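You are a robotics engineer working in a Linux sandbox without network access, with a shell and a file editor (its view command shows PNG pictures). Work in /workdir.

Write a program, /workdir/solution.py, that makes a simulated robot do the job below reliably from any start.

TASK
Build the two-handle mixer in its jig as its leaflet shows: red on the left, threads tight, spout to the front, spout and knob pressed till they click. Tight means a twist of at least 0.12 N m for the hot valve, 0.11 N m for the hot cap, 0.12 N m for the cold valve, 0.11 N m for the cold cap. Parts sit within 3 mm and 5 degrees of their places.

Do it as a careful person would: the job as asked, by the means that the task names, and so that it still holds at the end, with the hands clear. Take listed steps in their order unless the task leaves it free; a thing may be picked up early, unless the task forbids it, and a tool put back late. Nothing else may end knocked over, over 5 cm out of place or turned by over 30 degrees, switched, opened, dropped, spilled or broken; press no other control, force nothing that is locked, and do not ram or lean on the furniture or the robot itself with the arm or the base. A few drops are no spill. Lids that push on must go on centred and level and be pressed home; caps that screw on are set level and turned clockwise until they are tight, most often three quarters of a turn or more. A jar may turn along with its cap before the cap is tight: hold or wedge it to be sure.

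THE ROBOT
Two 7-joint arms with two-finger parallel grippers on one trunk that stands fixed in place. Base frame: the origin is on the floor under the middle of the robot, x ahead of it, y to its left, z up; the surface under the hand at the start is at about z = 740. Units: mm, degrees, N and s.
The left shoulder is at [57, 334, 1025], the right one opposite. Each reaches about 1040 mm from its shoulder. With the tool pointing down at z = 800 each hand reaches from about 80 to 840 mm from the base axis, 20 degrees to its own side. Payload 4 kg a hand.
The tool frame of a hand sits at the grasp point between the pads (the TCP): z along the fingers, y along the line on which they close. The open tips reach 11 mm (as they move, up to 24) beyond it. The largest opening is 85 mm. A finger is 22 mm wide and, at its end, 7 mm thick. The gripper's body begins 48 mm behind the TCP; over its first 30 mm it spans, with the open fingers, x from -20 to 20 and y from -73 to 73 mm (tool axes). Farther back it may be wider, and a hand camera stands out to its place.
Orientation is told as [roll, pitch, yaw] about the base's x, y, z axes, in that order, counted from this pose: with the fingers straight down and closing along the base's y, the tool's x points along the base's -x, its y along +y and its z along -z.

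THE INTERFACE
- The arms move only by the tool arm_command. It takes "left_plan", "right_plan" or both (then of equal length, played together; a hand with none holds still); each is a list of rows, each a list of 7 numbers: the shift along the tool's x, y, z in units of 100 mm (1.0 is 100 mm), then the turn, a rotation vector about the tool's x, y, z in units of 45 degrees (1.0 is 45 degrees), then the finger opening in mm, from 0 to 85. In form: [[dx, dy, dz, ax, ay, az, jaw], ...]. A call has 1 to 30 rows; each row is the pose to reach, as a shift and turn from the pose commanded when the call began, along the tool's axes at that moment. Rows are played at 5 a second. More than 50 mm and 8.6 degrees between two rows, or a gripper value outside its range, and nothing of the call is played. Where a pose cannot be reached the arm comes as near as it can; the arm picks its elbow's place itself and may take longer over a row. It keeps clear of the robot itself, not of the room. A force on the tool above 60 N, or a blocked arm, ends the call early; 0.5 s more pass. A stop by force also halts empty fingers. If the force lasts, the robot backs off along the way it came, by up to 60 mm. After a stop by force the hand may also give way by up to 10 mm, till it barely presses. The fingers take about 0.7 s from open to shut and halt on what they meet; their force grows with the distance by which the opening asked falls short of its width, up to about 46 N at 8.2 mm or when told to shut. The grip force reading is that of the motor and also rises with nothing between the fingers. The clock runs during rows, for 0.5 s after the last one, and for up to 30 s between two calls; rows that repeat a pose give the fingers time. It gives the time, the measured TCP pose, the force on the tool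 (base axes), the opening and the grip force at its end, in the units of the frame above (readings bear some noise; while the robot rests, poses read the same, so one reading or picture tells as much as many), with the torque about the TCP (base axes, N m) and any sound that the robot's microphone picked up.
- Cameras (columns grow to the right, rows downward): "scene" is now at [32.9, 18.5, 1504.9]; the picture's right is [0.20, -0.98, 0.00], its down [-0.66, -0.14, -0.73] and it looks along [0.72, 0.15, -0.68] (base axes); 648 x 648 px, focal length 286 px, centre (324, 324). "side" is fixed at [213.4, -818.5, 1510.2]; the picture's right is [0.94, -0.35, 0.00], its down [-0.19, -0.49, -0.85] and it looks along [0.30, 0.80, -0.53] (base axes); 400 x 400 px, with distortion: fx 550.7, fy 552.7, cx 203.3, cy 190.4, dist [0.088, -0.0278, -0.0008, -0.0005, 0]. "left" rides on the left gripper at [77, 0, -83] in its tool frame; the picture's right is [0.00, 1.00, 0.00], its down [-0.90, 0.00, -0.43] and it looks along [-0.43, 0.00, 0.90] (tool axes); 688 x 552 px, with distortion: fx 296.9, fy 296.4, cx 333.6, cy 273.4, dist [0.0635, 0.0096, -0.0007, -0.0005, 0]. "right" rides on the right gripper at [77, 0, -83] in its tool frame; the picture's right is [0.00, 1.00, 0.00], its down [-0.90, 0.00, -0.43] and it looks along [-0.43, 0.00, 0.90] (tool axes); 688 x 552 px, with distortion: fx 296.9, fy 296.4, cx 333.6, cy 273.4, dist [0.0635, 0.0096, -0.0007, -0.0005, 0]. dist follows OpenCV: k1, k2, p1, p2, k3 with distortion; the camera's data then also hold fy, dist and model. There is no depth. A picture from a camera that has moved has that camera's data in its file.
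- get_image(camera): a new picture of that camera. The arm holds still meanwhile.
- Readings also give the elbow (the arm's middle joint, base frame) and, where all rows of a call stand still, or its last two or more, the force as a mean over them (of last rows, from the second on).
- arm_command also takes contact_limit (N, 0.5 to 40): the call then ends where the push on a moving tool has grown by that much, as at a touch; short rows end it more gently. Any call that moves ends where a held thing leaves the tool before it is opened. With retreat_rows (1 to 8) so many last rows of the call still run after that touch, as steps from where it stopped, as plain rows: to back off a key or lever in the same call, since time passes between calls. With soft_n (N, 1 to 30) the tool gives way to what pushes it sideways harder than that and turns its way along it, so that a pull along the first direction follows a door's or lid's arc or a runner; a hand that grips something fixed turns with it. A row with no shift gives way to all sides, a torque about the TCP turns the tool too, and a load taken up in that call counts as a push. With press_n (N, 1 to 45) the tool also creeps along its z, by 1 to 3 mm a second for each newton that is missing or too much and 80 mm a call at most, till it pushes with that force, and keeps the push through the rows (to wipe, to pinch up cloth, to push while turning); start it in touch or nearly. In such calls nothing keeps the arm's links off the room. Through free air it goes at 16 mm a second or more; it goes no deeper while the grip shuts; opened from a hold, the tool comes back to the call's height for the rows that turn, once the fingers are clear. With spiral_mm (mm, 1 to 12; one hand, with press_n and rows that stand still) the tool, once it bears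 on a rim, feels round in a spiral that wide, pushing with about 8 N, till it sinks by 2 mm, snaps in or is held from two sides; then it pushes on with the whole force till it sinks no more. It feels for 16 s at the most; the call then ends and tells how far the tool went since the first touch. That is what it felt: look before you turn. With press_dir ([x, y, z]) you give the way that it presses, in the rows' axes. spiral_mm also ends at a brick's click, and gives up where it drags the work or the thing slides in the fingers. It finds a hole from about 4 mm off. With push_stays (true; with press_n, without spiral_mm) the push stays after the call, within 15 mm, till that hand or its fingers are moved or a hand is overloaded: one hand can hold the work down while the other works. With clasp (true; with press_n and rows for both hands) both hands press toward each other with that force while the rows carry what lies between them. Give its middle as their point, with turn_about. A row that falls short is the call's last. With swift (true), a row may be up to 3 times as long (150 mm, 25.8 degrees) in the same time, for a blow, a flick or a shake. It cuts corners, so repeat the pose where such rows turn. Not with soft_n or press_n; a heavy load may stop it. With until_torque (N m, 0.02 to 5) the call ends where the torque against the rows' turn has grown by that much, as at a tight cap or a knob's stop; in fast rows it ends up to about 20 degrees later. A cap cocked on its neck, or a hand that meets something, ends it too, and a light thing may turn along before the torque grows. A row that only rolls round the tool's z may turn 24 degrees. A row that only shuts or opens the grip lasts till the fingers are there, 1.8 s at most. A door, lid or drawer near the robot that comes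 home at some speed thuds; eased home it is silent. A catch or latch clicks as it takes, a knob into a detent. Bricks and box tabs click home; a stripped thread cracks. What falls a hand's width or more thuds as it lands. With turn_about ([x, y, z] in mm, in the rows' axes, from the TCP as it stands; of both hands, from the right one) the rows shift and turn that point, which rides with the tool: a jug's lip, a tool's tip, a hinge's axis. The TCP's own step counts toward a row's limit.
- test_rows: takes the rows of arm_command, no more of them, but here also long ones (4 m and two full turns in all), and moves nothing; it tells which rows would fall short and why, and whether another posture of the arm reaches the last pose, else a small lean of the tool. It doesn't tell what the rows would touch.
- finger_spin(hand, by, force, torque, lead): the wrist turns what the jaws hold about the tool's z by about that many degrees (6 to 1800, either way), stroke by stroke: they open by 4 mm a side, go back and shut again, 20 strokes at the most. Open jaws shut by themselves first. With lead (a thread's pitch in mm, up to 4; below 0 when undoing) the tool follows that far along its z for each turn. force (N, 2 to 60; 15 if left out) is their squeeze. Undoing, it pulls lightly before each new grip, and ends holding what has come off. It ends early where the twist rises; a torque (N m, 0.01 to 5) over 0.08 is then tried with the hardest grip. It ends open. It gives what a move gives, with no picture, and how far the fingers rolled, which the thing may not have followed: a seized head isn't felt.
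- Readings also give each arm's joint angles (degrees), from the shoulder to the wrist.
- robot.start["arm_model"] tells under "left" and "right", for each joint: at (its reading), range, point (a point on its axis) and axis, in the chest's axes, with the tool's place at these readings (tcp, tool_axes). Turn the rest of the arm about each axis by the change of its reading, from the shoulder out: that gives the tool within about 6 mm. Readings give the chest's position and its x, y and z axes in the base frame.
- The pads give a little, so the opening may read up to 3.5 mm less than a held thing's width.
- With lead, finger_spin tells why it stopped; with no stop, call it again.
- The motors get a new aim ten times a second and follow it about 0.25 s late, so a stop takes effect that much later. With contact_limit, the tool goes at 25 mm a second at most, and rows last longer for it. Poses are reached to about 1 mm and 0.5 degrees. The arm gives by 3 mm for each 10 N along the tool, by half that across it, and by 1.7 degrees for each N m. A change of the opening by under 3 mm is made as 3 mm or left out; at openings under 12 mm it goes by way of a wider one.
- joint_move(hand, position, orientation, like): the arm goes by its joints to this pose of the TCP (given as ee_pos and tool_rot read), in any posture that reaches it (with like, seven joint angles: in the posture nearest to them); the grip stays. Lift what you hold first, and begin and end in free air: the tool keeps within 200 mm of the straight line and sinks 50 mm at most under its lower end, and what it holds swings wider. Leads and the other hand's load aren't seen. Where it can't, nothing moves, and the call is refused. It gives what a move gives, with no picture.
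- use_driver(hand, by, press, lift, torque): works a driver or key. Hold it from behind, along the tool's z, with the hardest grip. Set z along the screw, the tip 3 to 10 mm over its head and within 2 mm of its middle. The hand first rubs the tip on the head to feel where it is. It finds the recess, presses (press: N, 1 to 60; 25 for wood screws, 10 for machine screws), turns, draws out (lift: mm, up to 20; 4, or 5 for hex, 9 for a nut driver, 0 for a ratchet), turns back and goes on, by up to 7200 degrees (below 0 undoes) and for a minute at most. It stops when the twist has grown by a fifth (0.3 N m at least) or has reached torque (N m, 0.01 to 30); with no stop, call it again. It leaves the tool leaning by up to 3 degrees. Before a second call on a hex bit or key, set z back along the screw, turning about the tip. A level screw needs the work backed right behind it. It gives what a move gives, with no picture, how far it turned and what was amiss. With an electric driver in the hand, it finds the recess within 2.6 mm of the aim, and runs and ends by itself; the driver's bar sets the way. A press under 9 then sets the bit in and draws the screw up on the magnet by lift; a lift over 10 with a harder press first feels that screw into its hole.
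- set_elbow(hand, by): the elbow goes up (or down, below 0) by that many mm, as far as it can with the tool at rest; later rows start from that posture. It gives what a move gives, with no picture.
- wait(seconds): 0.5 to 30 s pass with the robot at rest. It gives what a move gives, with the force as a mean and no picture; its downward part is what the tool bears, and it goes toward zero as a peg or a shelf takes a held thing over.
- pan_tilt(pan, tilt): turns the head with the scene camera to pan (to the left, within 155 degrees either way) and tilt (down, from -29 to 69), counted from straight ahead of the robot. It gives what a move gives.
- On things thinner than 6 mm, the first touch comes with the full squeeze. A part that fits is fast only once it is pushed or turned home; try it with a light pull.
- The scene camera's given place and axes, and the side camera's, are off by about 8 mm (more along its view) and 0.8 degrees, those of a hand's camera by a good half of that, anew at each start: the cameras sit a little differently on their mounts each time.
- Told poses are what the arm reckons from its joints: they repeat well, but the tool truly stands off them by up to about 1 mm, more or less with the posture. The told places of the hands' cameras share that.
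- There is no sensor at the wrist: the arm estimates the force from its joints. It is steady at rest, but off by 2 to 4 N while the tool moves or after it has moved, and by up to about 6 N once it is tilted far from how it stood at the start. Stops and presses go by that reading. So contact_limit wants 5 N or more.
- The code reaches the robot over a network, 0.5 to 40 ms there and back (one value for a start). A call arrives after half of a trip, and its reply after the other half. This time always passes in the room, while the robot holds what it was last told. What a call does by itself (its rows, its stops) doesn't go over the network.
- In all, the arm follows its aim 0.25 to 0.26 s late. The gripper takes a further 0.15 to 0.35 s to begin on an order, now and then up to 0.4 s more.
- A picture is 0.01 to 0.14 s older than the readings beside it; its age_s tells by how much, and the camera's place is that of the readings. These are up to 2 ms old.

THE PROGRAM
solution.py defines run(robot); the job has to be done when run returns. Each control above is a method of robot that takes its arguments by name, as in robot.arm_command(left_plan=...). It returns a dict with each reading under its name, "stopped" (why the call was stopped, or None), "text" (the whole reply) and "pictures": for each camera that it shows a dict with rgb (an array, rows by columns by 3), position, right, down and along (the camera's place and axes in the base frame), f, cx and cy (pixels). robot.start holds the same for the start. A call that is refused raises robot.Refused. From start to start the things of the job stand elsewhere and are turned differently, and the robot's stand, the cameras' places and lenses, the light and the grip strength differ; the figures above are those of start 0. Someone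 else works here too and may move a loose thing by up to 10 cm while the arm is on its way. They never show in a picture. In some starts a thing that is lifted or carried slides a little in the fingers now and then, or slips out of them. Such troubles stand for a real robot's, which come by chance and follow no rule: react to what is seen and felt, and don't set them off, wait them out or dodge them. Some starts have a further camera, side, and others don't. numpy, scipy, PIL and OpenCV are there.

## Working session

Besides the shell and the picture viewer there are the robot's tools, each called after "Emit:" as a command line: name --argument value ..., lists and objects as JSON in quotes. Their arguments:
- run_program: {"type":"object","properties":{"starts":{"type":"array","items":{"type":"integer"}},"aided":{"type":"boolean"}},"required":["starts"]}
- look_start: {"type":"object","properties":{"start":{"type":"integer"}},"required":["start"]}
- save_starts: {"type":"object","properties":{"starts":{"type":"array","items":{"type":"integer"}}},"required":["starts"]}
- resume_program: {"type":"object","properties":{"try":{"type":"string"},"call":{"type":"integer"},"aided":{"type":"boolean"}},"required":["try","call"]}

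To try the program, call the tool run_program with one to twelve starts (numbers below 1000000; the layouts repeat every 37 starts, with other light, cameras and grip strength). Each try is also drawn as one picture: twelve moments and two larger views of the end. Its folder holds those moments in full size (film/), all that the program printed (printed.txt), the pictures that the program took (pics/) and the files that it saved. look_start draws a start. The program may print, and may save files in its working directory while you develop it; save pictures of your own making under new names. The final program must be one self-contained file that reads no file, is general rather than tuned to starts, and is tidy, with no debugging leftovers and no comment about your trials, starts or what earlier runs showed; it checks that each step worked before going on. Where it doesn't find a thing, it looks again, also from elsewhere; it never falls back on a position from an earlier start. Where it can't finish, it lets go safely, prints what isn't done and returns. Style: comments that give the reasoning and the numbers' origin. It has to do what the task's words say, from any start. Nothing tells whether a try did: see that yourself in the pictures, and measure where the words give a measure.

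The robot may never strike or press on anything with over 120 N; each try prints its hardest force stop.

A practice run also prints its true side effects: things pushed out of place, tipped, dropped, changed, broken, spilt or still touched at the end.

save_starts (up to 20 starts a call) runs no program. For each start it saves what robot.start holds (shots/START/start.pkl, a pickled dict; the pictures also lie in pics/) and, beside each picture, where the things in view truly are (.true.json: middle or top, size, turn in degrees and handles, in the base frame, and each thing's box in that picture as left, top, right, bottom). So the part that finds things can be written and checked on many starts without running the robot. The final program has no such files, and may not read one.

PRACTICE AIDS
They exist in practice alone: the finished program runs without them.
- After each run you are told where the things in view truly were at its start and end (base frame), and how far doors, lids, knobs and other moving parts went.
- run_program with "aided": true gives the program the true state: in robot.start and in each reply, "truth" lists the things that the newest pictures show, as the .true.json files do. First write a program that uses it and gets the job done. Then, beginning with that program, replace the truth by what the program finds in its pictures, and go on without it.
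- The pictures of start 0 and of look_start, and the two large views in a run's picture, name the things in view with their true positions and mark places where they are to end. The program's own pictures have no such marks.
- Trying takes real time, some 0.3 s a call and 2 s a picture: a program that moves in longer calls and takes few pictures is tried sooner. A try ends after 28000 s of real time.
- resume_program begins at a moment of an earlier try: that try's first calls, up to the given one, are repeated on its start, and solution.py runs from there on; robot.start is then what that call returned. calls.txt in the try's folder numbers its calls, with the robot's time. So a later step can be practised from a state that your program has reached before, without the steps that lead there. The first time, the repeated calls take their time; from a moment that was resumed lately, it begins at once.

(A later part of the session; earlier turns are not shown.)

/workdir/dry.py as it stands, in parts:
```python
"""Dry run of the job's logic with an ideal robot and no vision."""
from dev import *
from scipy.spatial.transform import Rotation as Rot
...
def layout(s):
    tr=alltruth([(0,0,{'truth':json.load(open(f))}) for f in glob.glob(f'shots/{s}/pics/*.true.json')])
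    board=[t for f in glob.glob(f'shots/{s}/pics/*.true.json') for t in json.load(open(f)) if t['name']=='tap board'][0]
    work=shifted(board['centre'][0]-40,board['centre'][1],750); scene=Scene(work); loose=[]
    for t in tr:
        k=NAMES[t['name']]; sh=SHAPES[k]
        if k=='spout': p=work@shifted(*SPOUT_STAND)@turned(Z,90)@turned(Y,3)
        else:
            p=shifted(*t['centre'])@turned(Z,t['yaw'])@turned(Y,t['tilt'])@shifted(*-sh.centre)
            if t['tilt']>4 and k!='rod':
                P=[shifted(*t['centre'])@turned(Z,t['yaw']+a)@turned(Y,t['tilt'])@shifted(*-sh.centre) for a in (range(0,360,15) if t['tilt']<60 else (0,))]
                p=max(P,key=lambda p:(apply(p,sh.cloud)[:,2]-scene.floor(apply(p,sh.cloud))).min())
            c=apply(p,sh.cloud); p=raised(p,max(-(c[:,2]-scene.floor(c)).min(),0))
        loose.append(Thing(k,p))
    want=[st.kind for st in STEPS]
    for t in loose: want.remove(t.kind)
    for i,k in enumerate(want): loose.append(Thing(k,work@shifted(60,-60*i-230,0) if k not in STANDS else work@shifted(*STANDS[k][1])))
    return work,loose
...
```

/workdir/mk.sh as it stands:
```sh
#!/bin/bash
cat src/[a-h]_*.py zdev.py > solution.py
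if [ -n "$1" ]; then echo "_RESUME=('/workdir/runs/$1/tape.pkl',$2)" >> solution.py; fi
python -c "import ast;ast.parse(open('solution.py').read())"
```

```bash
cd /workdir && sed -i "s/json.load(open(f))/json.load(open(f))['things']/g" dry.py && python dry.py 0 v | tr '|' '\n' | grep -v "stroke\|lower\|before\|measure"
```

```text
0 0 done, 4 calls 72 rows 1s 
 kdir/src/h_job.py", line 188, in bring
    part = relocate(part, scene, views)
  File "/workdir/src/e_search.py", line 152, in relocate
    score, found = max(candidates(part.kind, trials, views, scene), key=lambda pair: pair[0],
                       ~~~~~~~~~~^^^^^^^^^^^^^^^^^^^^^^^^^^^^^^^^^
  File "/workdir/src/e_search.py", line 104, in candidates
    near = views_of(np.vstack([apply(pose, shape.sample[k::8]) for k, pose in enumerate(
        poses[np.linspace(0, len(poses) - 1, 8).astype(int)])]), views, known, 3)
  File "/workdir/src/e_search.py", line 63, in views_of
    if view.shows(points).mean() > 0.5:
       ^^^^^^^^^^
AttributeError: 'NoneType' object has no attribute 'shows'
```

```bash
cd /workdir && sed -i "s/^from dev import \*/exec(open('dev.py').read())/" dry.py && python dry.py 0 v | tr '|' '\n' | grep -v "stroke\|lower\|before\|measure"
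```

```text
0 12 done, 328 calls 2891 rows 78s 
 plan hot valve True left 6.8 [538.  21. 761.] 90 lean 31 60 
 screw hot valve left 240 0 
 plan cold valve True left 2.9 [585.  10. 784.] 0 lean 0 0 
 screw cold valve left 300 0 
 plan hot shroud True left 1.4 [541. 354. 769.] 0 lean 0 0 
 plan cold shroud True left 1.8 [585. -65. 769.] 0 lean 0 0 
 plan hot handle True left 2.5 [662. 324. 760.] 0 lean 0 0 
 plan cold handle True left 2.9 [675. -10. 760.] 0 lean 5 5 
 plan hot cap True left 2.5 [628.  449.  757.5] 0 lean 0 0 
 screw hot cap left 290 0 
 plan cold cap True left 3.3 [ 585.  -140.   757.5] 0 lean 5 5 
 screw cold cap left 300 0 
 plan rod True left 1.9 [780.    0.  797.5] 0 lean 20 20 
 plan knob True left 3.5 [ 680. -110.  760.] 0 lean 20 20 
   press 15 [0. 0. 0.] [-2.45  0.72 -0.  ] True 
 stand up left 3.5 2.5 lean 2 
 plan ring True left 5.7 [737. 458. 758.] 0 lean 10 10 
 plan spout True left 3.1 [790.   336.66 831.17] 3 lean 30 30 
 spout left -30 0 
   press 15 [0. 0. 0.] [-2.44  0.76 -0.  ] True 
 stand up left 3.8 2.5 lean 2 
```

```bash
cd /workdir && ./mk.sh && (OMP_NUM_THREADS=1 nohup nice python dry.py $(seq -s, 1 36) > v/dry.txt 2>&1 &)
```

```text
(no output)
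```

Emit:
run_program --starts '[3,5,6,9,11,14,20,25,32]' --aided true

```text
start 3: the program ran to its end; ended at 1807 s after 841 calls; force stops 0; side effects: none; picture: runs/021_start3/film.png
truly, at the start (base frame, mm): bell shroud middle [519.0, 283.0, 766.0], turned 97.0 degrees; cross handle middle [663.0, 174.0, 760.0], turned 1.0 degrees; bell shroud middle [585.0, -165.0, 769.0], turned -90.0 degrees; cross handle middle [691.0, -77.0, 760.0], turned -175.0 degrees; spout ring middle [754.0, 341.0, 758.0], turned -1.0 degrees; waste rod middle [780.0, -100.0, 797.0], turned -90.0 degrees; hot valve middle [544.0, 65.0, 761.0], turned -43.0 degrees; hot cap middle [615.0, 370.0, 757.0], turned 77.0 degrees; cold valve middle [585.0, -90.0, 784.0], turned -90.0 degrees; cold cap middle [585.0, -240.0, 757.0], turned -90.0 degrees; swan spout middle [790.0, 237.0, 834.0], turned -179.0 degrees; rod knob middle [680.0, -210.0, 760.0], turned -90.0 degrees; tap body middle [657.0, 50.0, 793.0], turned -90.0 degrees; tap board middle [690.0, 50.0, 763.0], turned -90.0 degrees; microfibre cloth middle [759.0, -432.0, 760.0], its own corners [[732.0, -333.0, 743.0], [739.0, -472.0, 742.0], [727.0, -526.0, 767.0], [850.0, -321.0, 742.0]], 31% lying open
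truly, at the end (base frame, mm): bell shroud middle [651.0, 101.0, 825.0], turned 88.0 degrees; cross handle middle [651.0, 101.0, 856.0], turned -88.0 degrees; bell shroud middle [650.0, -1.0, 825.0], turned -162.0 degrees; cross handle middle [650.0, -1.0, 856.0], turned -90.0 degrees; spout ring middle [650.0, 50.0, 814.0], turned -28.0 degrees; waste rod middle [684.0, 50.0, 836.0], turned -25.0 degrees; hot valve middle [651.0, 101.0, 842.0], turned 122.0 degrees; hot cap middle [651.0, 101.0, 874.0], turned -46.0 degrees; cold valve middle [650.0, -1.0, 842.0], turned -139.0 degrees; cold cap middle [650.0, -1.0, 874.0], turned 171.0 degrees; swan spout middle [608.0, 50.0, 893.0], turned -90.0 degrees; rod knob middle [684.0, 50.0, 886.0], turned -103.0 degrees
The mixer is built. | cpu 177s 334MB

start 5: the program ran to its end; ended at 1386 s after 706 calls; force stops 0; side effects: none; picture: runs/021_start5/film.png
truly, at the start (base frame, mm): bell shroud middle [601.0, 293.0, 769.0], turned 123.0 degrees; cross handle middle [725.0, 210.0, 760.0], turned -90.0 degrees; bell shroud middle [635.0, -165.0, 769.0], turned -90.0 degrees; cross handle middle [725.0, -110.0, 760.0], turned -90.0 degrees; spout ring middle [733.0, 389.0, 758.0], turned -96.0 degrees; waste rod middle [830.0, -100.0, 797.0], turned -90.0 degrees; hot valve middle [582.0, 17.0, 761.0], turned -163.0 degrees; hot cap middle [571.0, 355.0, 753.0], turned -160.0 degrees; cold valve middle [635.0, -90.0, 784.0], turned -90.0 degrees; cold cap middle [635.0, -240.0, 757.0], turned -90.0 degrees; swan spout middle [840.0, 237.0, 834.0], turned -179.0 degrees; rod knob middle [747.0, -186.0, 757.0], turned 47.0 degrees; tap body middle [707.0, 50.0, 793.0], turned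 -90.0 degrees
truly, at the end (base frame, mm): bell shroud middle [700.0, 100.0, 825.0], turned 1.0 degrees; cross handle middle [700.0, 101.0, 856.0], turned -179.0 degrees; bell shroud middle [700.0, -1.0, 825.0], turned -131.0 degrees; cross handle middle [700.0, -1.0, 856.0], turned -89.0 degrees; spout ring middle [700.0, 50.0, 814.0], turned 117.0 degrees; waste rod middle [734.0, 49.0, 836.0], turned -79.0 degrees; hot valve middle [701.0, 101.0, 842.0], turned 111.0 degrees; hot cap middle [701.0, 101.0, 874.0], turned 42.0 degrees; cold valve middle [700.0, -1.0, 842.0], turned -110.0 degrees; cold cap middle [700.0, -1.0, 874.0], turned 179.0 degrees; swan spout middle [658.0, 50.0, 893.0], turned -91.0 degrees; rod knob middle [734.0, 49.0, 886.0], turned 162.0 degrees
The mixer is built. | cpu 184s 332MB

start 6: the program ran to its end; ended at 1226 s after 596 calls; force stops 0; side effects: none; picture: runs/021_start6/film.png
truly, at the start (base frame, mm): bell shroud middle [503.0, 180.0, 769.0], turned -13.0 degrees; cross handle middle [615.0, 135.0, 760.0], turned -1.0 degrees; bell shroud middle [535.0, -265.0, 769.0], turned -90.0 degrees; cross handle middle [608.0, -250.0, 760.0], turned -12.0 degrees; spout ring middle [664.0, 239.0, 758.0], turned -120.0 degrees; waste rod middle [730.0, -200.0, 797.0], turned -90.0 degrees; hot valve middle [522.0, -84.0, 761.0], turned 86.0 degrees; hot cap middle [576.0, 299.0, 753.0], turned 118.0 degrees; cold valve middle [535.0, -190.0, 784.0], turned -90.0 degrees; cold cap middle [535.0, -340.0, 757.0], turned -90.0 degrees; swan spout middle [740.0, 137.0, 834.0], turned -179.0 degrees; rod knob middle [630.0, -310.0, 760.0], turned -90.0 degrees; tap body middle [607.0, -50.0, 793.0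], turned -90.0 degrees; microfibre cloth middle [709.0, -532.0, 760.0], its own corners [[682.0, -433.0, 743.0], [689.0, -572.0, 742.0], [677.0, -626.0, 767.0], [801.0, -421.0, 742.0]], 31% lying open; tap board middle [640.0, -50.0, 763.0], turned -90.0 degrees
truly, at the end (base frame, mm): bell shroud middle [602.0, 1.0, 825.0], turned -146.0 degrees; cross handle middle [601.0, 2.0, 856.0], turned -51.0 degrees; bell shroud middle [602.0, -100.0, 825.0], turned -103.0 degrees; cross handle middle [601.0, -101.0, 856.0], turned -85.0 degrees; spout ring middle [601.0, -50.0, 814.0], turned -147.0 degrees; waste rod middle [635.0, -50.0, 836.0], turned -8.0 degrees; hot valve middle [601.0, 2.0, 842.0], turned -159.0 degrees; hot cap middle [601.0, 2.0, 874.0], turned -92.0 degrees; cold valve middle [601.0, -100.0, 842.0], turned 84.0 degrees; cold cap middle [601.0, -100.0, 874.0], turned 137.0 degrees; swan spout middle [559.0, -49.0, 893.0], turned -91.0 degrees; rod knob middle [635.0, -50.0, 886.0], turned 164.0 degrees; microfibre cloth middle [709.0, -532.0, 760.0], its own corners [[682.0, -433.0, 743.0], [689.0, -572.0, 742.0], [677.0, -626.0, 767.0], [801.0, -421.0, 742.0]], 31% lying open
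The mixer is built. | cpu 199s 330MB

start 9: the program ran to its end; ended at 1401 s after 691 calls; force stops 0; side effects: none; picture: runs/021_start9/film.png
truly, at the start (base frame, mm): bell shroud middle [591.0, 264.0, 769.0], turned 47.0 degrees; cross handle middle [675.0, 160.0, 760.0], turned -90.0 degrees; bell shroud middle [585.0, -215.0, 769.0], turned -90.0 degrees; cross handle middle [675.0, -160.0, 760.0], turned -90.0 degrees; spout ring middle [699.0, 335.0, 758.0], turned -25.0 degrees; waste rod middle [780.0, -150.0, 797.0], turned -90.0 degrees; hot valve middle [588.0, 2.0, 761.0], turned 95.0 degrees; hot cap middle [520.0, 334.0, 752.0], turned 90.0 degrees; cold valve middle [585.0, -140.0, 784.0], turned -90.0 degrees; cold cap middle [585.0, -290.0, 757.0], turned -90.0 degrees; swan spout middle [790.0, 187.0, 834.0], turned -179.0 degrees; rod knob middle [672.0, -253.0, 757.0], turned -87.0 degrees; tap body middle [657.0, 0.0, 793.0], turned -90.0 degrees
truly, at the end (base frame, mm): bell shroud middle [651.0, 50.0, 825.0], turned -127.0 degrees; cross handle middle [650.0, 51.0, 856.0], turned 178.0 degrees; bell shroud middle [650.0, -51.0, 825.0], turned -123.0 degrees; cross handle middle [650.0, -51.0, 856.0], turned -175.0 degrees; spout ring middle [699.0, 335.0, 758.0], turned -25.0 degrees; waste rod middle [684.0, -1.0, 836.0], turned -59.0 degrees; hot valve middle [651.0, 51.0, 842.0], turned 135.0 degrees; hot cap middle [651.0, 51.0, 874.0], turned 124.0 degrees; cold valve middle [650.0, -51.0, 842.0], turned 155.0 degrees; cold cap middle [650.0, -51.0, 874.0], turned 131.0 degrees; swan spout middle [789.0, 187.0, 834.0], turned -179.0 degrees; rod knob middle [684.0, -1.0, 887.0], turned 126.0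 degrees
Not done: knob, ring, spout. | cpu 133s 315MB

start 11: the program ran to its end; ended at 1075 s after 497 calls; force stops 0; side effects: none; picture: runs/021_start11/film.png
truly, at the start (base frame, mm): bell shroud middle [464.0, 342.0, 765.0], turned 76.0 degrees; cross handle middle [625.0, 210.0, 760.0], turned -90.0 degrees; bell shroud middle [535.0, -165.0, 769.0], turned -90.0 degrees; cross handle middle [646.0, -115.0, 760.0], turned 47.0 degrees; spout ring middle [630.0, 356.0, 758.0], turned -111.0 degrees; waste rod middle [730.0, -100.0, 797.0], turned -90.0 degrees; hot valve middle [529.0, 52.0, 761.0], turned 130.0 degrees; hot cap middle [464.0, 247.0, 752.0], turned -92.0 degrees; cold valve middle [535.0, -90.0, 784.0], turned -90.0 degrees; cold cap middle [535.0, -240.0, 757.0], turned -90.0 degrees; swan spout middle [740.0, 236.0, 834.0], turned -180.0 degrees; rod knob middle [640.0, -198.0, 757.0], turned 91.0 degrees; tap body middle [607.0, 50.0, 793.0], turned -90.0 degrees; tap board middle [640.0, 50.0, 763.0], turned -90.0 degrees; microfibre cloth middle [709.0, -433.0, 760.0], its own corners [[682.0, -333.0, 743.0], [689.0, -473.0, 742.0], [677.0, -526.0, 767.0], [800.0, -321.0, 742.0]], 31% lying open
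truly, at the end (base frame, mm): bell shroud middle [600.0, 101.0, 825.0], turned 95.0 degrees; cross handle middle [600.0, 101.0, 856.0], turned -175.0 degrees; bell shroud middle [600.0, -1.0, 825.0], turned 121.0 degrees; cross handle middle [600.0, -1.0, 856.0], turned 3.0 degrees; spout ring middle [600.0, 50.0, 814.0], turned 104.0 degrees; waste rod middle [633.0, 50.0, 836.0], turned -35.0 degrees; hot valve middle [600.0, 101.0, 842.0], turned -160.0 degrees; hot cap middle [600.0, 101.0, 874.0], turned 158.0 degrees; cold valve middle [600.0, -1.0, 842.0], turned 95.0 degrees; cold cap middle [600.0, -1.0, 874.0], turned 99.0 degrees; swan spout middle [557.0, 50.0, 893.0], turned -90.0 degrees; rod knob middle [633.0, 50.0, 886.0], turned -121.0 degrees; microfibre cloth middle [709.0, -433.0, 760.0], its own corners [[682.0, -333.0, 743.0], [689.0, -473.0, 742.0], [677.0, -526.0, 767.0], [800.0, -321.0, 742.0]], 31% lying open
The mixer is built. | cpu 178s 333MB

start 14: the program ran to its end; ended at 1288 s after 713 calls; force stops 0; side effects: none; picture: runs/021_start14/film.png
truly, at the start (base frame, mm): bell shroud middle [597.0, 233.0, 769.0], turned -48.0 degrees; cross handle middle [709.0, 175.0, 760.0], turned -172.0 degrees; bell shroud middle [635.0, -215.0, 769.0], turned -90.0 degrees; cross handle middle [725.0, -160.0, 760.0], turned -90.0 degrees; spout ring middle [755.0, 326.0, 758.0], turned 56.0 degrees; waste rod middle [830.0, -150.0, 797.0], turned -90.0 degrees; hot valve middle [595.0, -1.0, 761.0], turned -117.0 degrees; hot cap middle [558.0, 293.0, 747.0], turned 130.0 degrees; cold valve middle [635.0, -140.0, 784.0], turned -90.0 degrees; cold cap middle [635.0, -290.0, 757.0], turned -90.0 degrees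; swan spout middle [840.0, 187.0, 834.0], turned -179.0 degrees; rod knob middle [720.0, -273.0, 757.0], turned -88.0 degrees; tap body middle [707.0, 0.0, 793.0], turned -90.0 degrees; tap board middle [740.0, 0.0, 763.0], turned -90.0 degrees
truly, at the end (base frame, mm): bell shroud middle [700.0, 51.0, 825.0], turned -164.0 degrees; cross handle middle [700.0, 51.0, 856.0], turned -177.0 degrees; bell shroud middle [700.0, -51.0, 825.0], turned -135.0 degrees; cross handle middle [700.0, -51.0, 856.0], turned -87.0 degrees; spout ring middle [755.0, 326.0, 758.0], turned 56.0 degrees; waste rod middle [734.0, 0.0, 836.0], turned -55.0 degrees; hot valve middle [700.0, 51.0, 842.0], turned 103.0 degrees; hot cap middle [700.0, 51.0, 874.0], turned 89.0 degrees; cold valve middle [700.0, -51.0, 842.0], turned -166.0 degrees; cold cap middle [700.0, -51.0, 874.0], turned -179.0 degrees; swan spout middle [839.0, 187.0, 834.0], turned -178.0 degrees; rod knob middle [734.0, 0.0, 887.0], turned -134.0 degrees
Not done: knob, ring, spout. | cpu 114s 314MB

start 20: the program ran to its end; ended at 1457 s after 765 calls; force stops 0; side effects: none; picture: runs/021_start20/film.png
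truly, at the start (base frame, mm): bell shroud middle [659.0, 267.0, 769.0], turned 54.0 degrees; cross handle middle [716.0, 176.0, 760.0], turned 76.0 degrees; bell shroud middle [635.0, -215.0, 769.0], turned -90.0 degrees; cross handle middle [711.0, -198.0, 760.0], turned 151.0 degrees; spout ring middle [779.0, 327.0, 758.0], turned -65.0 degrees; waste rod middle [830.0, -150.0, 797.0], turned -90.0 degrees; hot valve middle [623.0, 88.0, 761.0], turned -65.0 degrees; hot cap middle [541.0, 259.0, 747.0], turned 151.0 degrees; cold valve middle [635.0, -140.0, 784.0], turned -90.0 degrees; cold cap middle [635.0, -290.0, 757.0], turned -90.0 degrees; swan spout middle [840.0, 186.0, 834.0], turned -180.0 degrees; rod knob middle [730.0, -260.0, 760.0], turned -90.0 degrees; tap body middle [707.0, 0.0, 793.0], turned -90.0 degrees; tap board middle [740.0, 0.0, 763.0], turned -90.0 degrees
truly, at the end (base frame, mm): bell shroud middle [700.0, 51.0, 825.0], turned -73.0 degrees; cross handle middle [701.0, 51.0, 856.0], turned 86.0 degrees; bell shroud middle [700.0, -51.0, 825.0], turned -141.0 degrees; cross handle middle [700.0, -51.0, 856.0], turned 1.0 degrees; spout ring middle [779.0, 327.0, 758.0], turned -65.0 degrees; waste rod middle [734.0, 0.0, 836.0], turned -60.0 degrees; hot valve middle [701.0, 51.0, 842.0], turned 82.0 degrees; hot cap middle [701.0, 51.0, 874.0], turned 132.0 degrees; cold valve middle [700.0, -51.0, 842.0], turned -166.0 degrees; cold cap middle [700.0, -51.0, 874.0], turned 151.0 degrees; swan spout middle [839.0, 186.0, 834.0], turned -179.0 degrees; rod knob middle [734.0, 0.0, 887.0], turned -177.0 degrees
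Not done: knob, ring, spout. | cpu 127s 315MB

start 25: the program ran to its end; ended at 597 s after 305 calls; force stops 0; side effects: none; picture: runs/021_start25/film.png
truly, at the start (base frame, mm): bell shroud middle [565.0, 339.0, 765.0], turned 82.0 degrees; cross handle middle [755.0, 290.0, 760.0], turned 141.0 degrees; bell shroud middle [635.0, -115.0, 769.0], turned -90.0 degrees; cross handle middle [731.0, -92.0, 760.0], turned -127.0 degrees; spout ring middle [731.0, 450.0, 755.0], turned 91.0 degrees; waste rod middle [830.0, -50.0, 797.0], turned -90.0 degrees; hot valve middle [594.0, 222.0, 761.0], turned 99.0 degrees; hot cap middle [567.0, 461.0, 747.0], turned -2.0 degrees; cold valve middle [635.0, -40.0, 784.0], turned -90.0 degrees; cold cap middle [635.0, -190.0, 757.0], turned -90.0 degrees; swan spout middle [840.0, 286.0, 834.0], turned -180.0 degrees; rod knob middle [745.0, -175.0, 757.0], turned 139.0 degrees; tap body middle [707.0, 100.0, 793.0], turned -90.0 degrees; tap board middle [740.0, 100.0, 763.0], turned -90.0 degrees
truly, at the end (base frame, mm): bell shroud middle [700.0, 149.0, 825.0], turned -70.0 degrees; cross handle middle [755.0, 289.0, 760.0], turned 141.0 degrees; bell shroud middle [701.0, 47.0, 825.0], turned -112.0 degrees; cross handle middle [732.0, -93.0, 760.0], turned -127.0 degrees; spout ring middle [731.0, 450.0, 755.0], turned 92.0 degrees; waste rod middle [831.0, -51.0, 797.0], turned -90.0 degrees; hot valve middle [701.0, 149.0, 842.0], turned 120.0 degrees; hot cap middle [567.0, 461.0, 747.0], turned -2.0 degrees; cold valve middle [700.0, 47.0, 842.0], turned -130.0 degrees; cold cap middle [636.0, -192.0, 757.0], turned -90.0 degrees; swan spout middle [840.0, 285.0, 834.0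], turned -179.0 degrees; rod knob middle [744.0, -176.0, 757.0], turned 152.0 degrees
Not done: hot handle, cold handle, hot cap, cold cap, rod, knob, ring, spout. | cpu 66s 312MB

start 32: the program ran to its end; ended at 975 s after 523 calls; force stops 0; side effects: none; picture: runs/021_start32/film.png
truly, at the start (base frame, mm): bell shroud middle [626.0, 258.0, 769.0], turned -11.0 degrees; cross handle middle [725.0, 160.0, 760.0], turned -90.0 degrees; bell shroud middle [635.0, -215.0, 769.0], turned -90.0 degrees; cross handle middle [734.0, -196.0, 760.0], turned 73.0 degrees; spout ring middle [714.0, 365.0, 748.0], turned 163.0 degrees; waste rod middle [830.0, -150.0, 797.0], turned -90.0 degrees; hot valve middle [573.0, 165.0, 753.0], turned -165.0 degrees; hot cap middle [558.0, 246.0, 747.0], turned -119.0 degrees; cold valve middle [635.0, -140.0, 784.0], turned -90.0 degrees; cold cap middle [635.0, -290.0, 757.0], turned -90.0 degrees; swan spout middle [840.0, 186.0, 834.0], turned -180.0 degrees; rod knob middle [743.0, -279.0, 757.0], turned -61.0 degrees; tap body middle [707.0, 0.0, 793.0], turned -90.0 degrees; tap board middle [740.0, 0.0, 763.0], turned -90.0 degrees
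truly, at the end (base frame, mm): bell shroud middle [701.0, 50.0, 825.0], turned -134.0 degrees; cross handle middle [701.0, 51.0, 856.0], turned -177.0 degrees; bell shroud middle [700.0, -52.0, 825.0], turned -136.0 degrees; cross handle middle [700.0, -52.0, 856.0], turned -177.0 degrees; spout ring middle [714.0, 365.0, 748.0], turned 163.0 degrees; waste rod middle [735.0, -1.0, 836.0], turned -52.0 degrees; hot valve middle [701.0, 50.0, 842.0], turned 138.0 degrees; hot cap middle [701.0, 50.0, 874.0], turned -155.0 degrees; cold valve middle [700.0, -52.0, 842.0], turned -165.0 degrees; cold cap middle [700.0, -52.0, 874.0], turned 176.0 degrees; swan spout middle [840.0, 186.0, 834.0], turned -179.0 degrees; rod knob middle [783.0, 13.0, 757.0], turned 116.0 degrees
Not done: knob, ring, spout. | cpu 110s 315MB
```

```bash
cd /workdir; for s in 3 5 6 9 11 14 20 25 32; do echo == $s; grep "^# [A-Za-z ]*: " runs/021_start$s/log.txt | cut -c3-120 | uniq -c; done; cut -c1-260 v/dry.txt
```

```text
== 3
      1 cold handle: the cold handle won't go in
      7 knob: the knob won't go in
== 5
      5 knob: the knob didn't click
== 6
      1 hot valve: a call was refused: row 1 steps farther than a row can; nothing moved
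      1 hot valve: the hot valve isn't between the fingers
      1 hot valve: a call was refused: row 1 steps farther than a row can; nothing moved
      2 hot valve: the hot valve isn't between the fingers
      1 ring: the part slipped out of the fingers
== 9
      1 hot valve: the left arm stopped: stopped in row 3 (left hand): the arm was blocked (upper arm on something outside); t
      3 hot shroud: the part slipped out of the fingers
      8 knob: the knob didn't click
      1 Stopped: gave up on the knob.
      1 Not done: knob, ring, spout.
== 11
== 14
      8 knob: the knob didn't click
      1 Stopped: gave up on the knob.
      1 Not done: knob, ring, spout.
== 20
      1 cold handle: the part slipped out of the fingers
      1 hot cap: the part slipped out of the fingers
      8 knob: the knob didn't click
      1 Stopped: gave up on the knob.
      1 Not done: knob, ring, spout.
== 25
      1 cold valve: a call was refused: row 1 steps farther than a row can; nothing moved
      8 hot handle: the hands can't get at the hot handle
      1 Stopped: gave up on the hot handle.
      1 Not done: hot handle, cold handle, hot cap, cold cap, rod, knob, ring, spout.
== 32
      1 knob: the knob isn't on its seat
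      7 knob: the hands can't get at the knob
      1 Stopped: gave up on the knob.
      1 Not done: knob, ring, spout.
1 12 done, 334 calls 2983 rows 115s | stand up right 4.0 2.5 lean 18 | stand up right 5.5 2.5 lean 6
/workdir/src/c_arm.py:128: UserWarning: Gimbal lock detected. Setting third angle to zero since it is not possible to uniquely determine all angles.
  reply = self.call("arm_command", **{f"{self.name}_plan": rows}, **options)
2 12 done, 324 calls 2861 rows 229s | stand up left 3.5 2.5 lean 3 | stand up left 3.6 2.5 lean 3
3 12 done, 335 calls 2934 rows 110s | stand up right 4.2 2.5 lean 18 | stand up left 4.4 2.5 lean 3
Traceback (most recent call last):
  File "/workdir/dry.py", line 79, in <module>
    for s in map(int,sys.argv[1].split(',')): _p(s,dry(*layout(s),len(sys.argv)>2),flush=True)
                                                        ~~~~~~^^^
  File "/workdir/dry.py", line 62, in layout
    board=[t for f in glob.glob(f'shots/{s}/pics/*.true.json') for t in json.load(open(f))['things'] if t['name']=='tap board'][0]
          ~~~~~~~~~~~~~~~~~~~~~~~~~~~~~~~~~~~~~~~~~~~~~~~~~~~~~~~~~~~~~~~~~~~~~~~~~~~~~~~~~~~~~~~~~~~~~~~~~~~~~~~~~~~~~~~~~~~~~^^^
IndexError: list index out of range
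```

```bash
cd /workdir && cat > lg.sh <<'E'
#!/bin/bash
# lg.sh run first last: the calls of a try (first may be a pattern; then last is a count of lines)
if [[ $2 =~ ^[0-9]+$ ]]; then awk -v a=$2 -v b=$3 '/^[0-9]/{n=$1} n>=a && n<=b' runs/$1/log.txt; else grep -m1 -B${4:-0} -A$3 "$2" runs/$1/log.txt; fi | grep -v "get_image\|^##" | sed "s/ q\[.*\] e\[[^]]*\]//; s/ w[0-9]* / /; s/ t[0-9.]* / /; s/arm_c/c/; s/{'contact_limit': 8.0}/feel/; s/{'until_torque': 0.35}/tq/; s/{'press_n': \([0-9]*\)}/P\1/; s/(\(left\|right\) hand)//; s/the force on the tool changed.*/touch/; s/the torque grew.*/torque/; s/stopped in //; s/; the commanded.*//; s/  */ /g" | cut -c1-170
E
./lg.sh 021_start14 "plan knob" 62; echo; ./lg.sh 021_start20 "plan knob" 45 | tail -28
```

```text
# plan knob True right 5.9 [ 721.3 -272.6 758.3] 90 lean 50 40
487 R c30 [717.3,-313.0,816.3] [-7.0,-48.3,95.2] F[-0.4,0.8,-1.7] T-0.13 g25.6 
488 R c2 [718.3,-314.2,802.0] [-0.2,-50.2,86.2] F[-0.4,0.6,-1.2] T0.02 g25.6 
# before 0.54 [ 0.1 -0.2 -0.8]
490 R c1 [719.3,-300.8,789.3] [-0.2,-50.6,86.6] F[-1.1,0.5,-1.6] T-0.08 g25.6 
491 R c3 feel [720.5,-283.5,774.9] [-0.2,-50.6,86.7] F[-0.5,0.2,-2.5] T-0.03 g25.6 
492 R c1 [720.5,-283.7,775.2] [-0.2,-50.6,86.7] F[-0.3,0.0,-2.3] T-0.02 g14.8 
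493 R c3 [720.8,-284.0,810.5] [-0.2,-50.6,86.7] F[-0.5,-1.0,-1.4] T-0.13 g14.8 
494 R c27 [724.5,-15.6,915.4] [0.1,40.0,-120.1] F[0.6,0.4,-1.7] T0.18 g14.8 
# in hand [12.2 58.9] 1 [ 1.2 -0. -4.3] [-0. -2.2 -0. ]
496 R c1 [723.4,-18.8,914.2] [-0.1,42.0,-119.9] F[0.1,0.4,-0.6] T0.15 g14.8 
497 R c2 feel [724.2,-19.3,897.5] [-0.1,42.2,-119.9] F[-0.1,0.6,2.6] T0.19 g14.8 
# lower -4.4
498 R c1 [723.5,-19.2,895.5] [-0.1,42.2,-119.9] F[0.4,0.1,-1.2] T0.21 g38.8 
499 R c3 [709.5,-41.9,925.3] [0.0,42.3,-119.9] F[-0.1,0.5,-1.0] T0.12 g38.8 
# measure knob -0.5 0.83 off [-1.1 -3.5] yaw -0.2 [699.8 -0.7]
501 R c19 [727.2,-7.7,945.4] [-14.9,1.1,119.8] F[-0.4,-0.4,-1.0] T0.25 g0.0 
502 R c1 [726.4,-6.8,928.9] [-15.0,1.1,119.9] F[-0.5,-1.4,0.5] T0.25 g0.0 
503 R c2 feel [727.5,-7.0,921.1] [-15.1,1.1,119.9] F[-0.7,-0.6,3.6] T0.28 g0.0 
504 R c8 P15 [727.4,-7.2,919.9] [-16.0,1.1,119.9] F[-0.8,-1.1,14.8] T0.19 g0.0 
# press 15 [-0.8 -1.1 14.8] [ 0.2 -0. -1.1] False
505 R c8 P25 [727.1,-6.9,919.6] [-16.9,1.2,119.9] F[-0.4,-1.4,25.1] T0.13 g0.0 
# press 25 [-0.4 -1.4 25.1] [ 0.3 0.4 -1.3] False
506 R c8 P33 [727.0,-7.1,919.3] [-17.5,1.2,119.9] F[-0.9,-1.4,33.0] T0.14 g0.0 
# press 33 [-0.9 -1.4 33. ] [ 0.4 0.4 -1.5] False
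507 R c8 P45 [727.7,-6.7,920.4] [-18.7,1.3,120.0] F[1.5,-0.4,3.0] T0.13 g0.0 ['row 8 : the arm was blocked
# press 45 [ 1.5 -0.4 3. ] [ 1.5 1. -0.3] False
508 R c8 P45 [728.8,-7.0,919.9] [-22.3,1.5,119.9] F[-0.6,-0.5,2.5] T-0.02 g0.0 ['row 8 : the arm was blocked
# press 45 [-0.6 -0.5 2.5] [ 3.9 1.3 -0.2] False
509 R c3 [728.4,-7.5,952.3] [-22.1,1.5,119.9] F[0.9,-0.3,-0.9] T0.11 g0.0 
510 R c2 [719.7,-10.3,942.8] [-14.9,0.2,116.0] F[-0.1,-1.0,-0.8] T0.17 g85.2 
512 R c17 [720.1,-10.8,943.0] [10.6,10.6,-107.8] F[-1.5,-0.6,0.0] T0.16 g85.2 
# measure knob 1.6 0.85 off [ 3.6 -2.1] yaw 0.4 [699. 0.2]
# stand up left 4.1 2.7 lean 17
514 R c15 [339.9,-430.4,990.0] [0.0,0.0,179.9] F[-0.8,0.0,-0.2] T0.21 g85.2 
515 L c15 [721.4,2.4,937.5] [-0.8,17.2,159.0] F[1.5,1.7,-0.1] T-0.19 g24.8 
516 L c1 [726.7,1.9,921.2] [-0.7,17.5,159.0] F[0.5,0.7,-0.2] T-0.11 g24.8 
517 L c3 feel [731.9,-1.3,899.5] [-0.7,17.3,158.6] F[0.7,0.3,0.5] T-0.02 g24.8 
518 L c1 [732.2,-0.5,899.1] [-0.7,17.3,158.5] F[0.9,0.8,0.5] T0.05 g14.8 
519 L c3 [728.2,2.1,900.2] [0.2,19.7,158.9] F[1.3,1.7,0.1] T-0.11 g14.8 
520 L c1 [728.2,2.1,900.1] [0.2,19.7,158.9] F[1.0,1.7,0.1] T-0.09 g39.6 
521 L c3 [715.6,7.3,937.3] [0.2,19.7,158.9] F[0.4,0.0,1.4] T0.0 g39.6 
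522 L c15 [339.4,429.3,988.7] [0.2,0.2,-179.9] F[0.0,-0.8,0.2] T0.09 g39.6 
523 R c15 [727.6,-24.5,940.7] [-16.6,-18.8,119.5] F[0.0,-0.7,-1.5] T0.09 g85.2 
525 R c14 [719.4,-6.5,941.9] [-0.1,14.7,-153.7] F[-0.5,-0.6,0.0] T0.08 g85.2 
# measure knob 1.5 0.8 off [-0.2 -0.7] yaw 0.1 [699.2 0.1]
# knob: the knob didn't click
527 R c1 [719.5,-6.6,942.1] [-0.1,14.7,-153.7] F[-0.5,-0.6,-0.2] T0.07 g85.2 
528 R c4 [710.3,-11.0,980.6] [-0.1,14.7,-153.7] F[-0.3,0.4,-1.7] T0.06 g85.2 
529 R c11 [727.2,-3.0,945.9] [-15.2,1.0,119.9] F[0.5,-0.4,-0.5] T0.06 g0.0 
530 R c1 [727.3,-3.2,928.7] [-15.0,1.0,120.0] F[0.9,-0.1,-0.4] T0.07 g0.0 
531 R c2 feel [728.1,-3.1,921.1] [-15.2,1.0,120.0] F[-0.5,-1.0,2.9] T0.05 g0.0 
532 R c8 P15 [727.9,-2.8,919.6] [-16.2,1.1,120.0] F[-0.5,-0.7,14.2] T0.08 g0.0 
# press 15 [-0.5 -0.7 14.2] [ 0.2 0.5 -1.4] False
533 R c8 P25 [727.9,-3.3,919.1] [-17.1,1.1,120.0] F[-0.8,-0.1,24.4] T0.12 g0.0 
# press 25 [-0.8 -0.1 24.4] [ 0.5 0.2 -1.8] False

544 R c3 [718.2,-1.0,941.8] [0.1,20.2,-169.8] F[1.4,-0.7,-0.8] T0.05 g38.9 
# measure knob 1.6 0.58 off [ 0.1 -0.6] yaw 0.2 [699.4 1.9]
546 R c15 [339.7,-430.3,991.1] [-0.1,0.3,-179.9] F[0.4,-0.8,0.9] T0.0 g38.9 
547 L c15 [727.2,4.1,945.4] [-13.4,6.3,89.3] F[-0.7,2.3,-1.4] T-0.09 g0.0 
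548 L c1 [727.9,3.4,929.1] [-13.4,6.4,89.3] F[-1.6,0.9,-1.6] T0.05 g0.0 
549 L c2 feel [727.6,4.4,920.2] [-13.6,6.4,89.3] F[-0.6,1.8,3.9] T-0.01 g0.0 
550 L c8 P15 [727.9,3.9,919.4] [-14.5,7.0,89.1] F[-1.1,2.2,15.0] T-0.04 g0.0 
# press 15 [-1.1 2.2 15. ] [ 0.7 -0.8 -0.7] False
551 L c8 P25 [727.6,4.7,918.1] [-15.2,7.4,89.0] F[-1.2,2.8,24.6] T0.02 g0.0 
# press 25 [-1.2 2.8 24.6] [ 0.6 -0.1 -1.9] False
552 L c8 P33 [726.6,4.1,917.9] [-15.9,7.7,88.8] F[-1.1,2.4,32.6] T-0.02 g0.0 
# press 33 [-1.1 2.4 32.6] [-0.1 -0.9 -2. ] False
553 L c8 P45 [728.0,4.3,919.6] [-17.0,8.3,88.5] F[-1.6,3.0,3.5] T0.03 g0.0 ['row 8 : the arm was blocked
# press 45 [-1.6 3. 3.5] [ 1.7 -0.9 -0.1] False
554 L c8 P45 [727.8,5.8,918.9] [-20.2,9.4,88.0] F[-0.4,1.5,3.4] T0.01 g0.0 ['row 8 : the arm was blocked
# press 45 [-0.4 1.5 3.4] [ 2.8 0.1 -0.3] False
555 L c3 [727.8,6.5,950.4] [-20.1,9.4,88.0] F[-0.5,0.3,-1.4] T0.21 g0.0 
556 L c4 [720.8,8.0,942.9] [-10.7,10.2,107.8] F[-1.4,0.2,-0.2] T0.13 g85.3 
558 L c17 [720.2,7.6,943.5] [14.9,-0.1,-116.2] F[-1.2,0.8,-1.7] T0.05 g85.3 
# measure knob 1.2 0.83 off [4. 0.7] yaw 0.3 [700.2 0.9]
# stand up right 4.1 2.7 lean 17
560 L c15 [339.6,429.8,989.8] [0.4,0.3,179.7] F[-1.5,0.2,-0.8] T-0.02 g85.3 
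561 R c15 [723.1,-4.1,940.1] [-0.5,17.2,-160.8] F[0.6,-0.7,0.1] T-0.03 g24.8 
562 R c1 [727.0,-1.0,921.4] [-0.5,17.2,-160.8] F[1.2,0.2,0.4] T0.1 g24.8 
563 R c3 feel [734.1,0.2,900.6] [-0.5,17.2,-160.8] F[1.3,-0.7,0.7] T0.02 g24.8 
564 R c1 [733.9,0.3,900.4] [-0.6,17.2,-160.3] F[1.4,0.0,0.2] T-0.01 g14.9 
565 R c3 [729.1,-0.4,900.3] [-0.2,19.8,-160.5] F[1.0,-0.2,1.3] T0.17 g14.9 
566 R c1 [729.1,-0.3,900.3] [-0.3,19.8,-160.5] F[1.1,0.0,1.1] T0.17 g39.2 
```

```bash
cd /workdir && ls && wc -l src/*.py && cat mk.sh lg.sh sh.sh
```

```text
crop.py
dev.py
dry.py
ed.py
ex1.py
ex2.py
lg.sh
lib0.py
meas.py
mk.sh
p1.py
p2.py
p3.py
pics
runs
sh.sh
shots
solution.py
src
start0
t1.py
t10.py
t11.py
t12.py
t13.py
t14.py
t15.py
t16.py
t17.py
t18.py
t19.py
t2.py
t20.py
t21.py
t22.py
t23.py
t24.py
t25.py
t26.py
t27.py
t2g.py
t3.py
t4.py
t5.py
t6.py
t7.py
t8.py
t9.py
tools_truth.py
tp.py
v
zdev.py
   326 src/a_base.py
   327 src/b_vision.py
   199 src/c_arm.py
   213 src/d_scene.py
   163 src/e_search.py
   183 src/f_plan.py
   150 src/g_steps.py
   520 src/h_job.py
  2081 total
#!/bin/bash
cat src/[a-h]_*.py zdev.py > solution.py
if [ -n "$1" ]; then echo "_RESUME=('/workdir/runs/$1/tape.pkl',$2)" >> solution.py; fi
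python -c "import ast;ast.parse(open('solution.py').read())"
#!/bin/bash
# lg.sh run first last: the calls of a try (first may be a pattern; then last is a count of lines)
if [[ $2 =~ ^[0-9]+$ ]]; then awk -v a=$2 -v b=$3 '/^[0-9]/{n=$1} n>=a && n<=b' runs/$1/log.txt; else grep -m1 -B${4:-0} -A$3 "$2" runs/$1/log.txt; fi | grep -v "get_image\|^##" | sed "s/ q\[.*\] e\[[^]]*\]//; s/ w[0-9]* / /; s/ t[0-9.]* / /; s/arm_c/c/; s/{'contact_limit': 8.0}/feel/; s/{'until_torque': 0.35}/tq/; s/{'press_n': \([0-9]*\)}/P\1/; s/(\(left\|right\) hand)//; s/the force on the tool changed.*/touch/; s/the torque grew.*/torque/; s/stopped in //; s/; the commanded.*//; s/  */ /g" | cut -c1-170
#!/bin/bash
# compact view of the prints of a try
grep '^#' runs/$1/log.txt | grep -v "scores\|before\|stroke [0-9]*  " | sed 's/stopped in row \([0-9]*\).*the torque.*am[a-z]*/STOP\1/; s/ \[[0-9. -]*\]$//; s/  */ /g' | cut -c3-130
```

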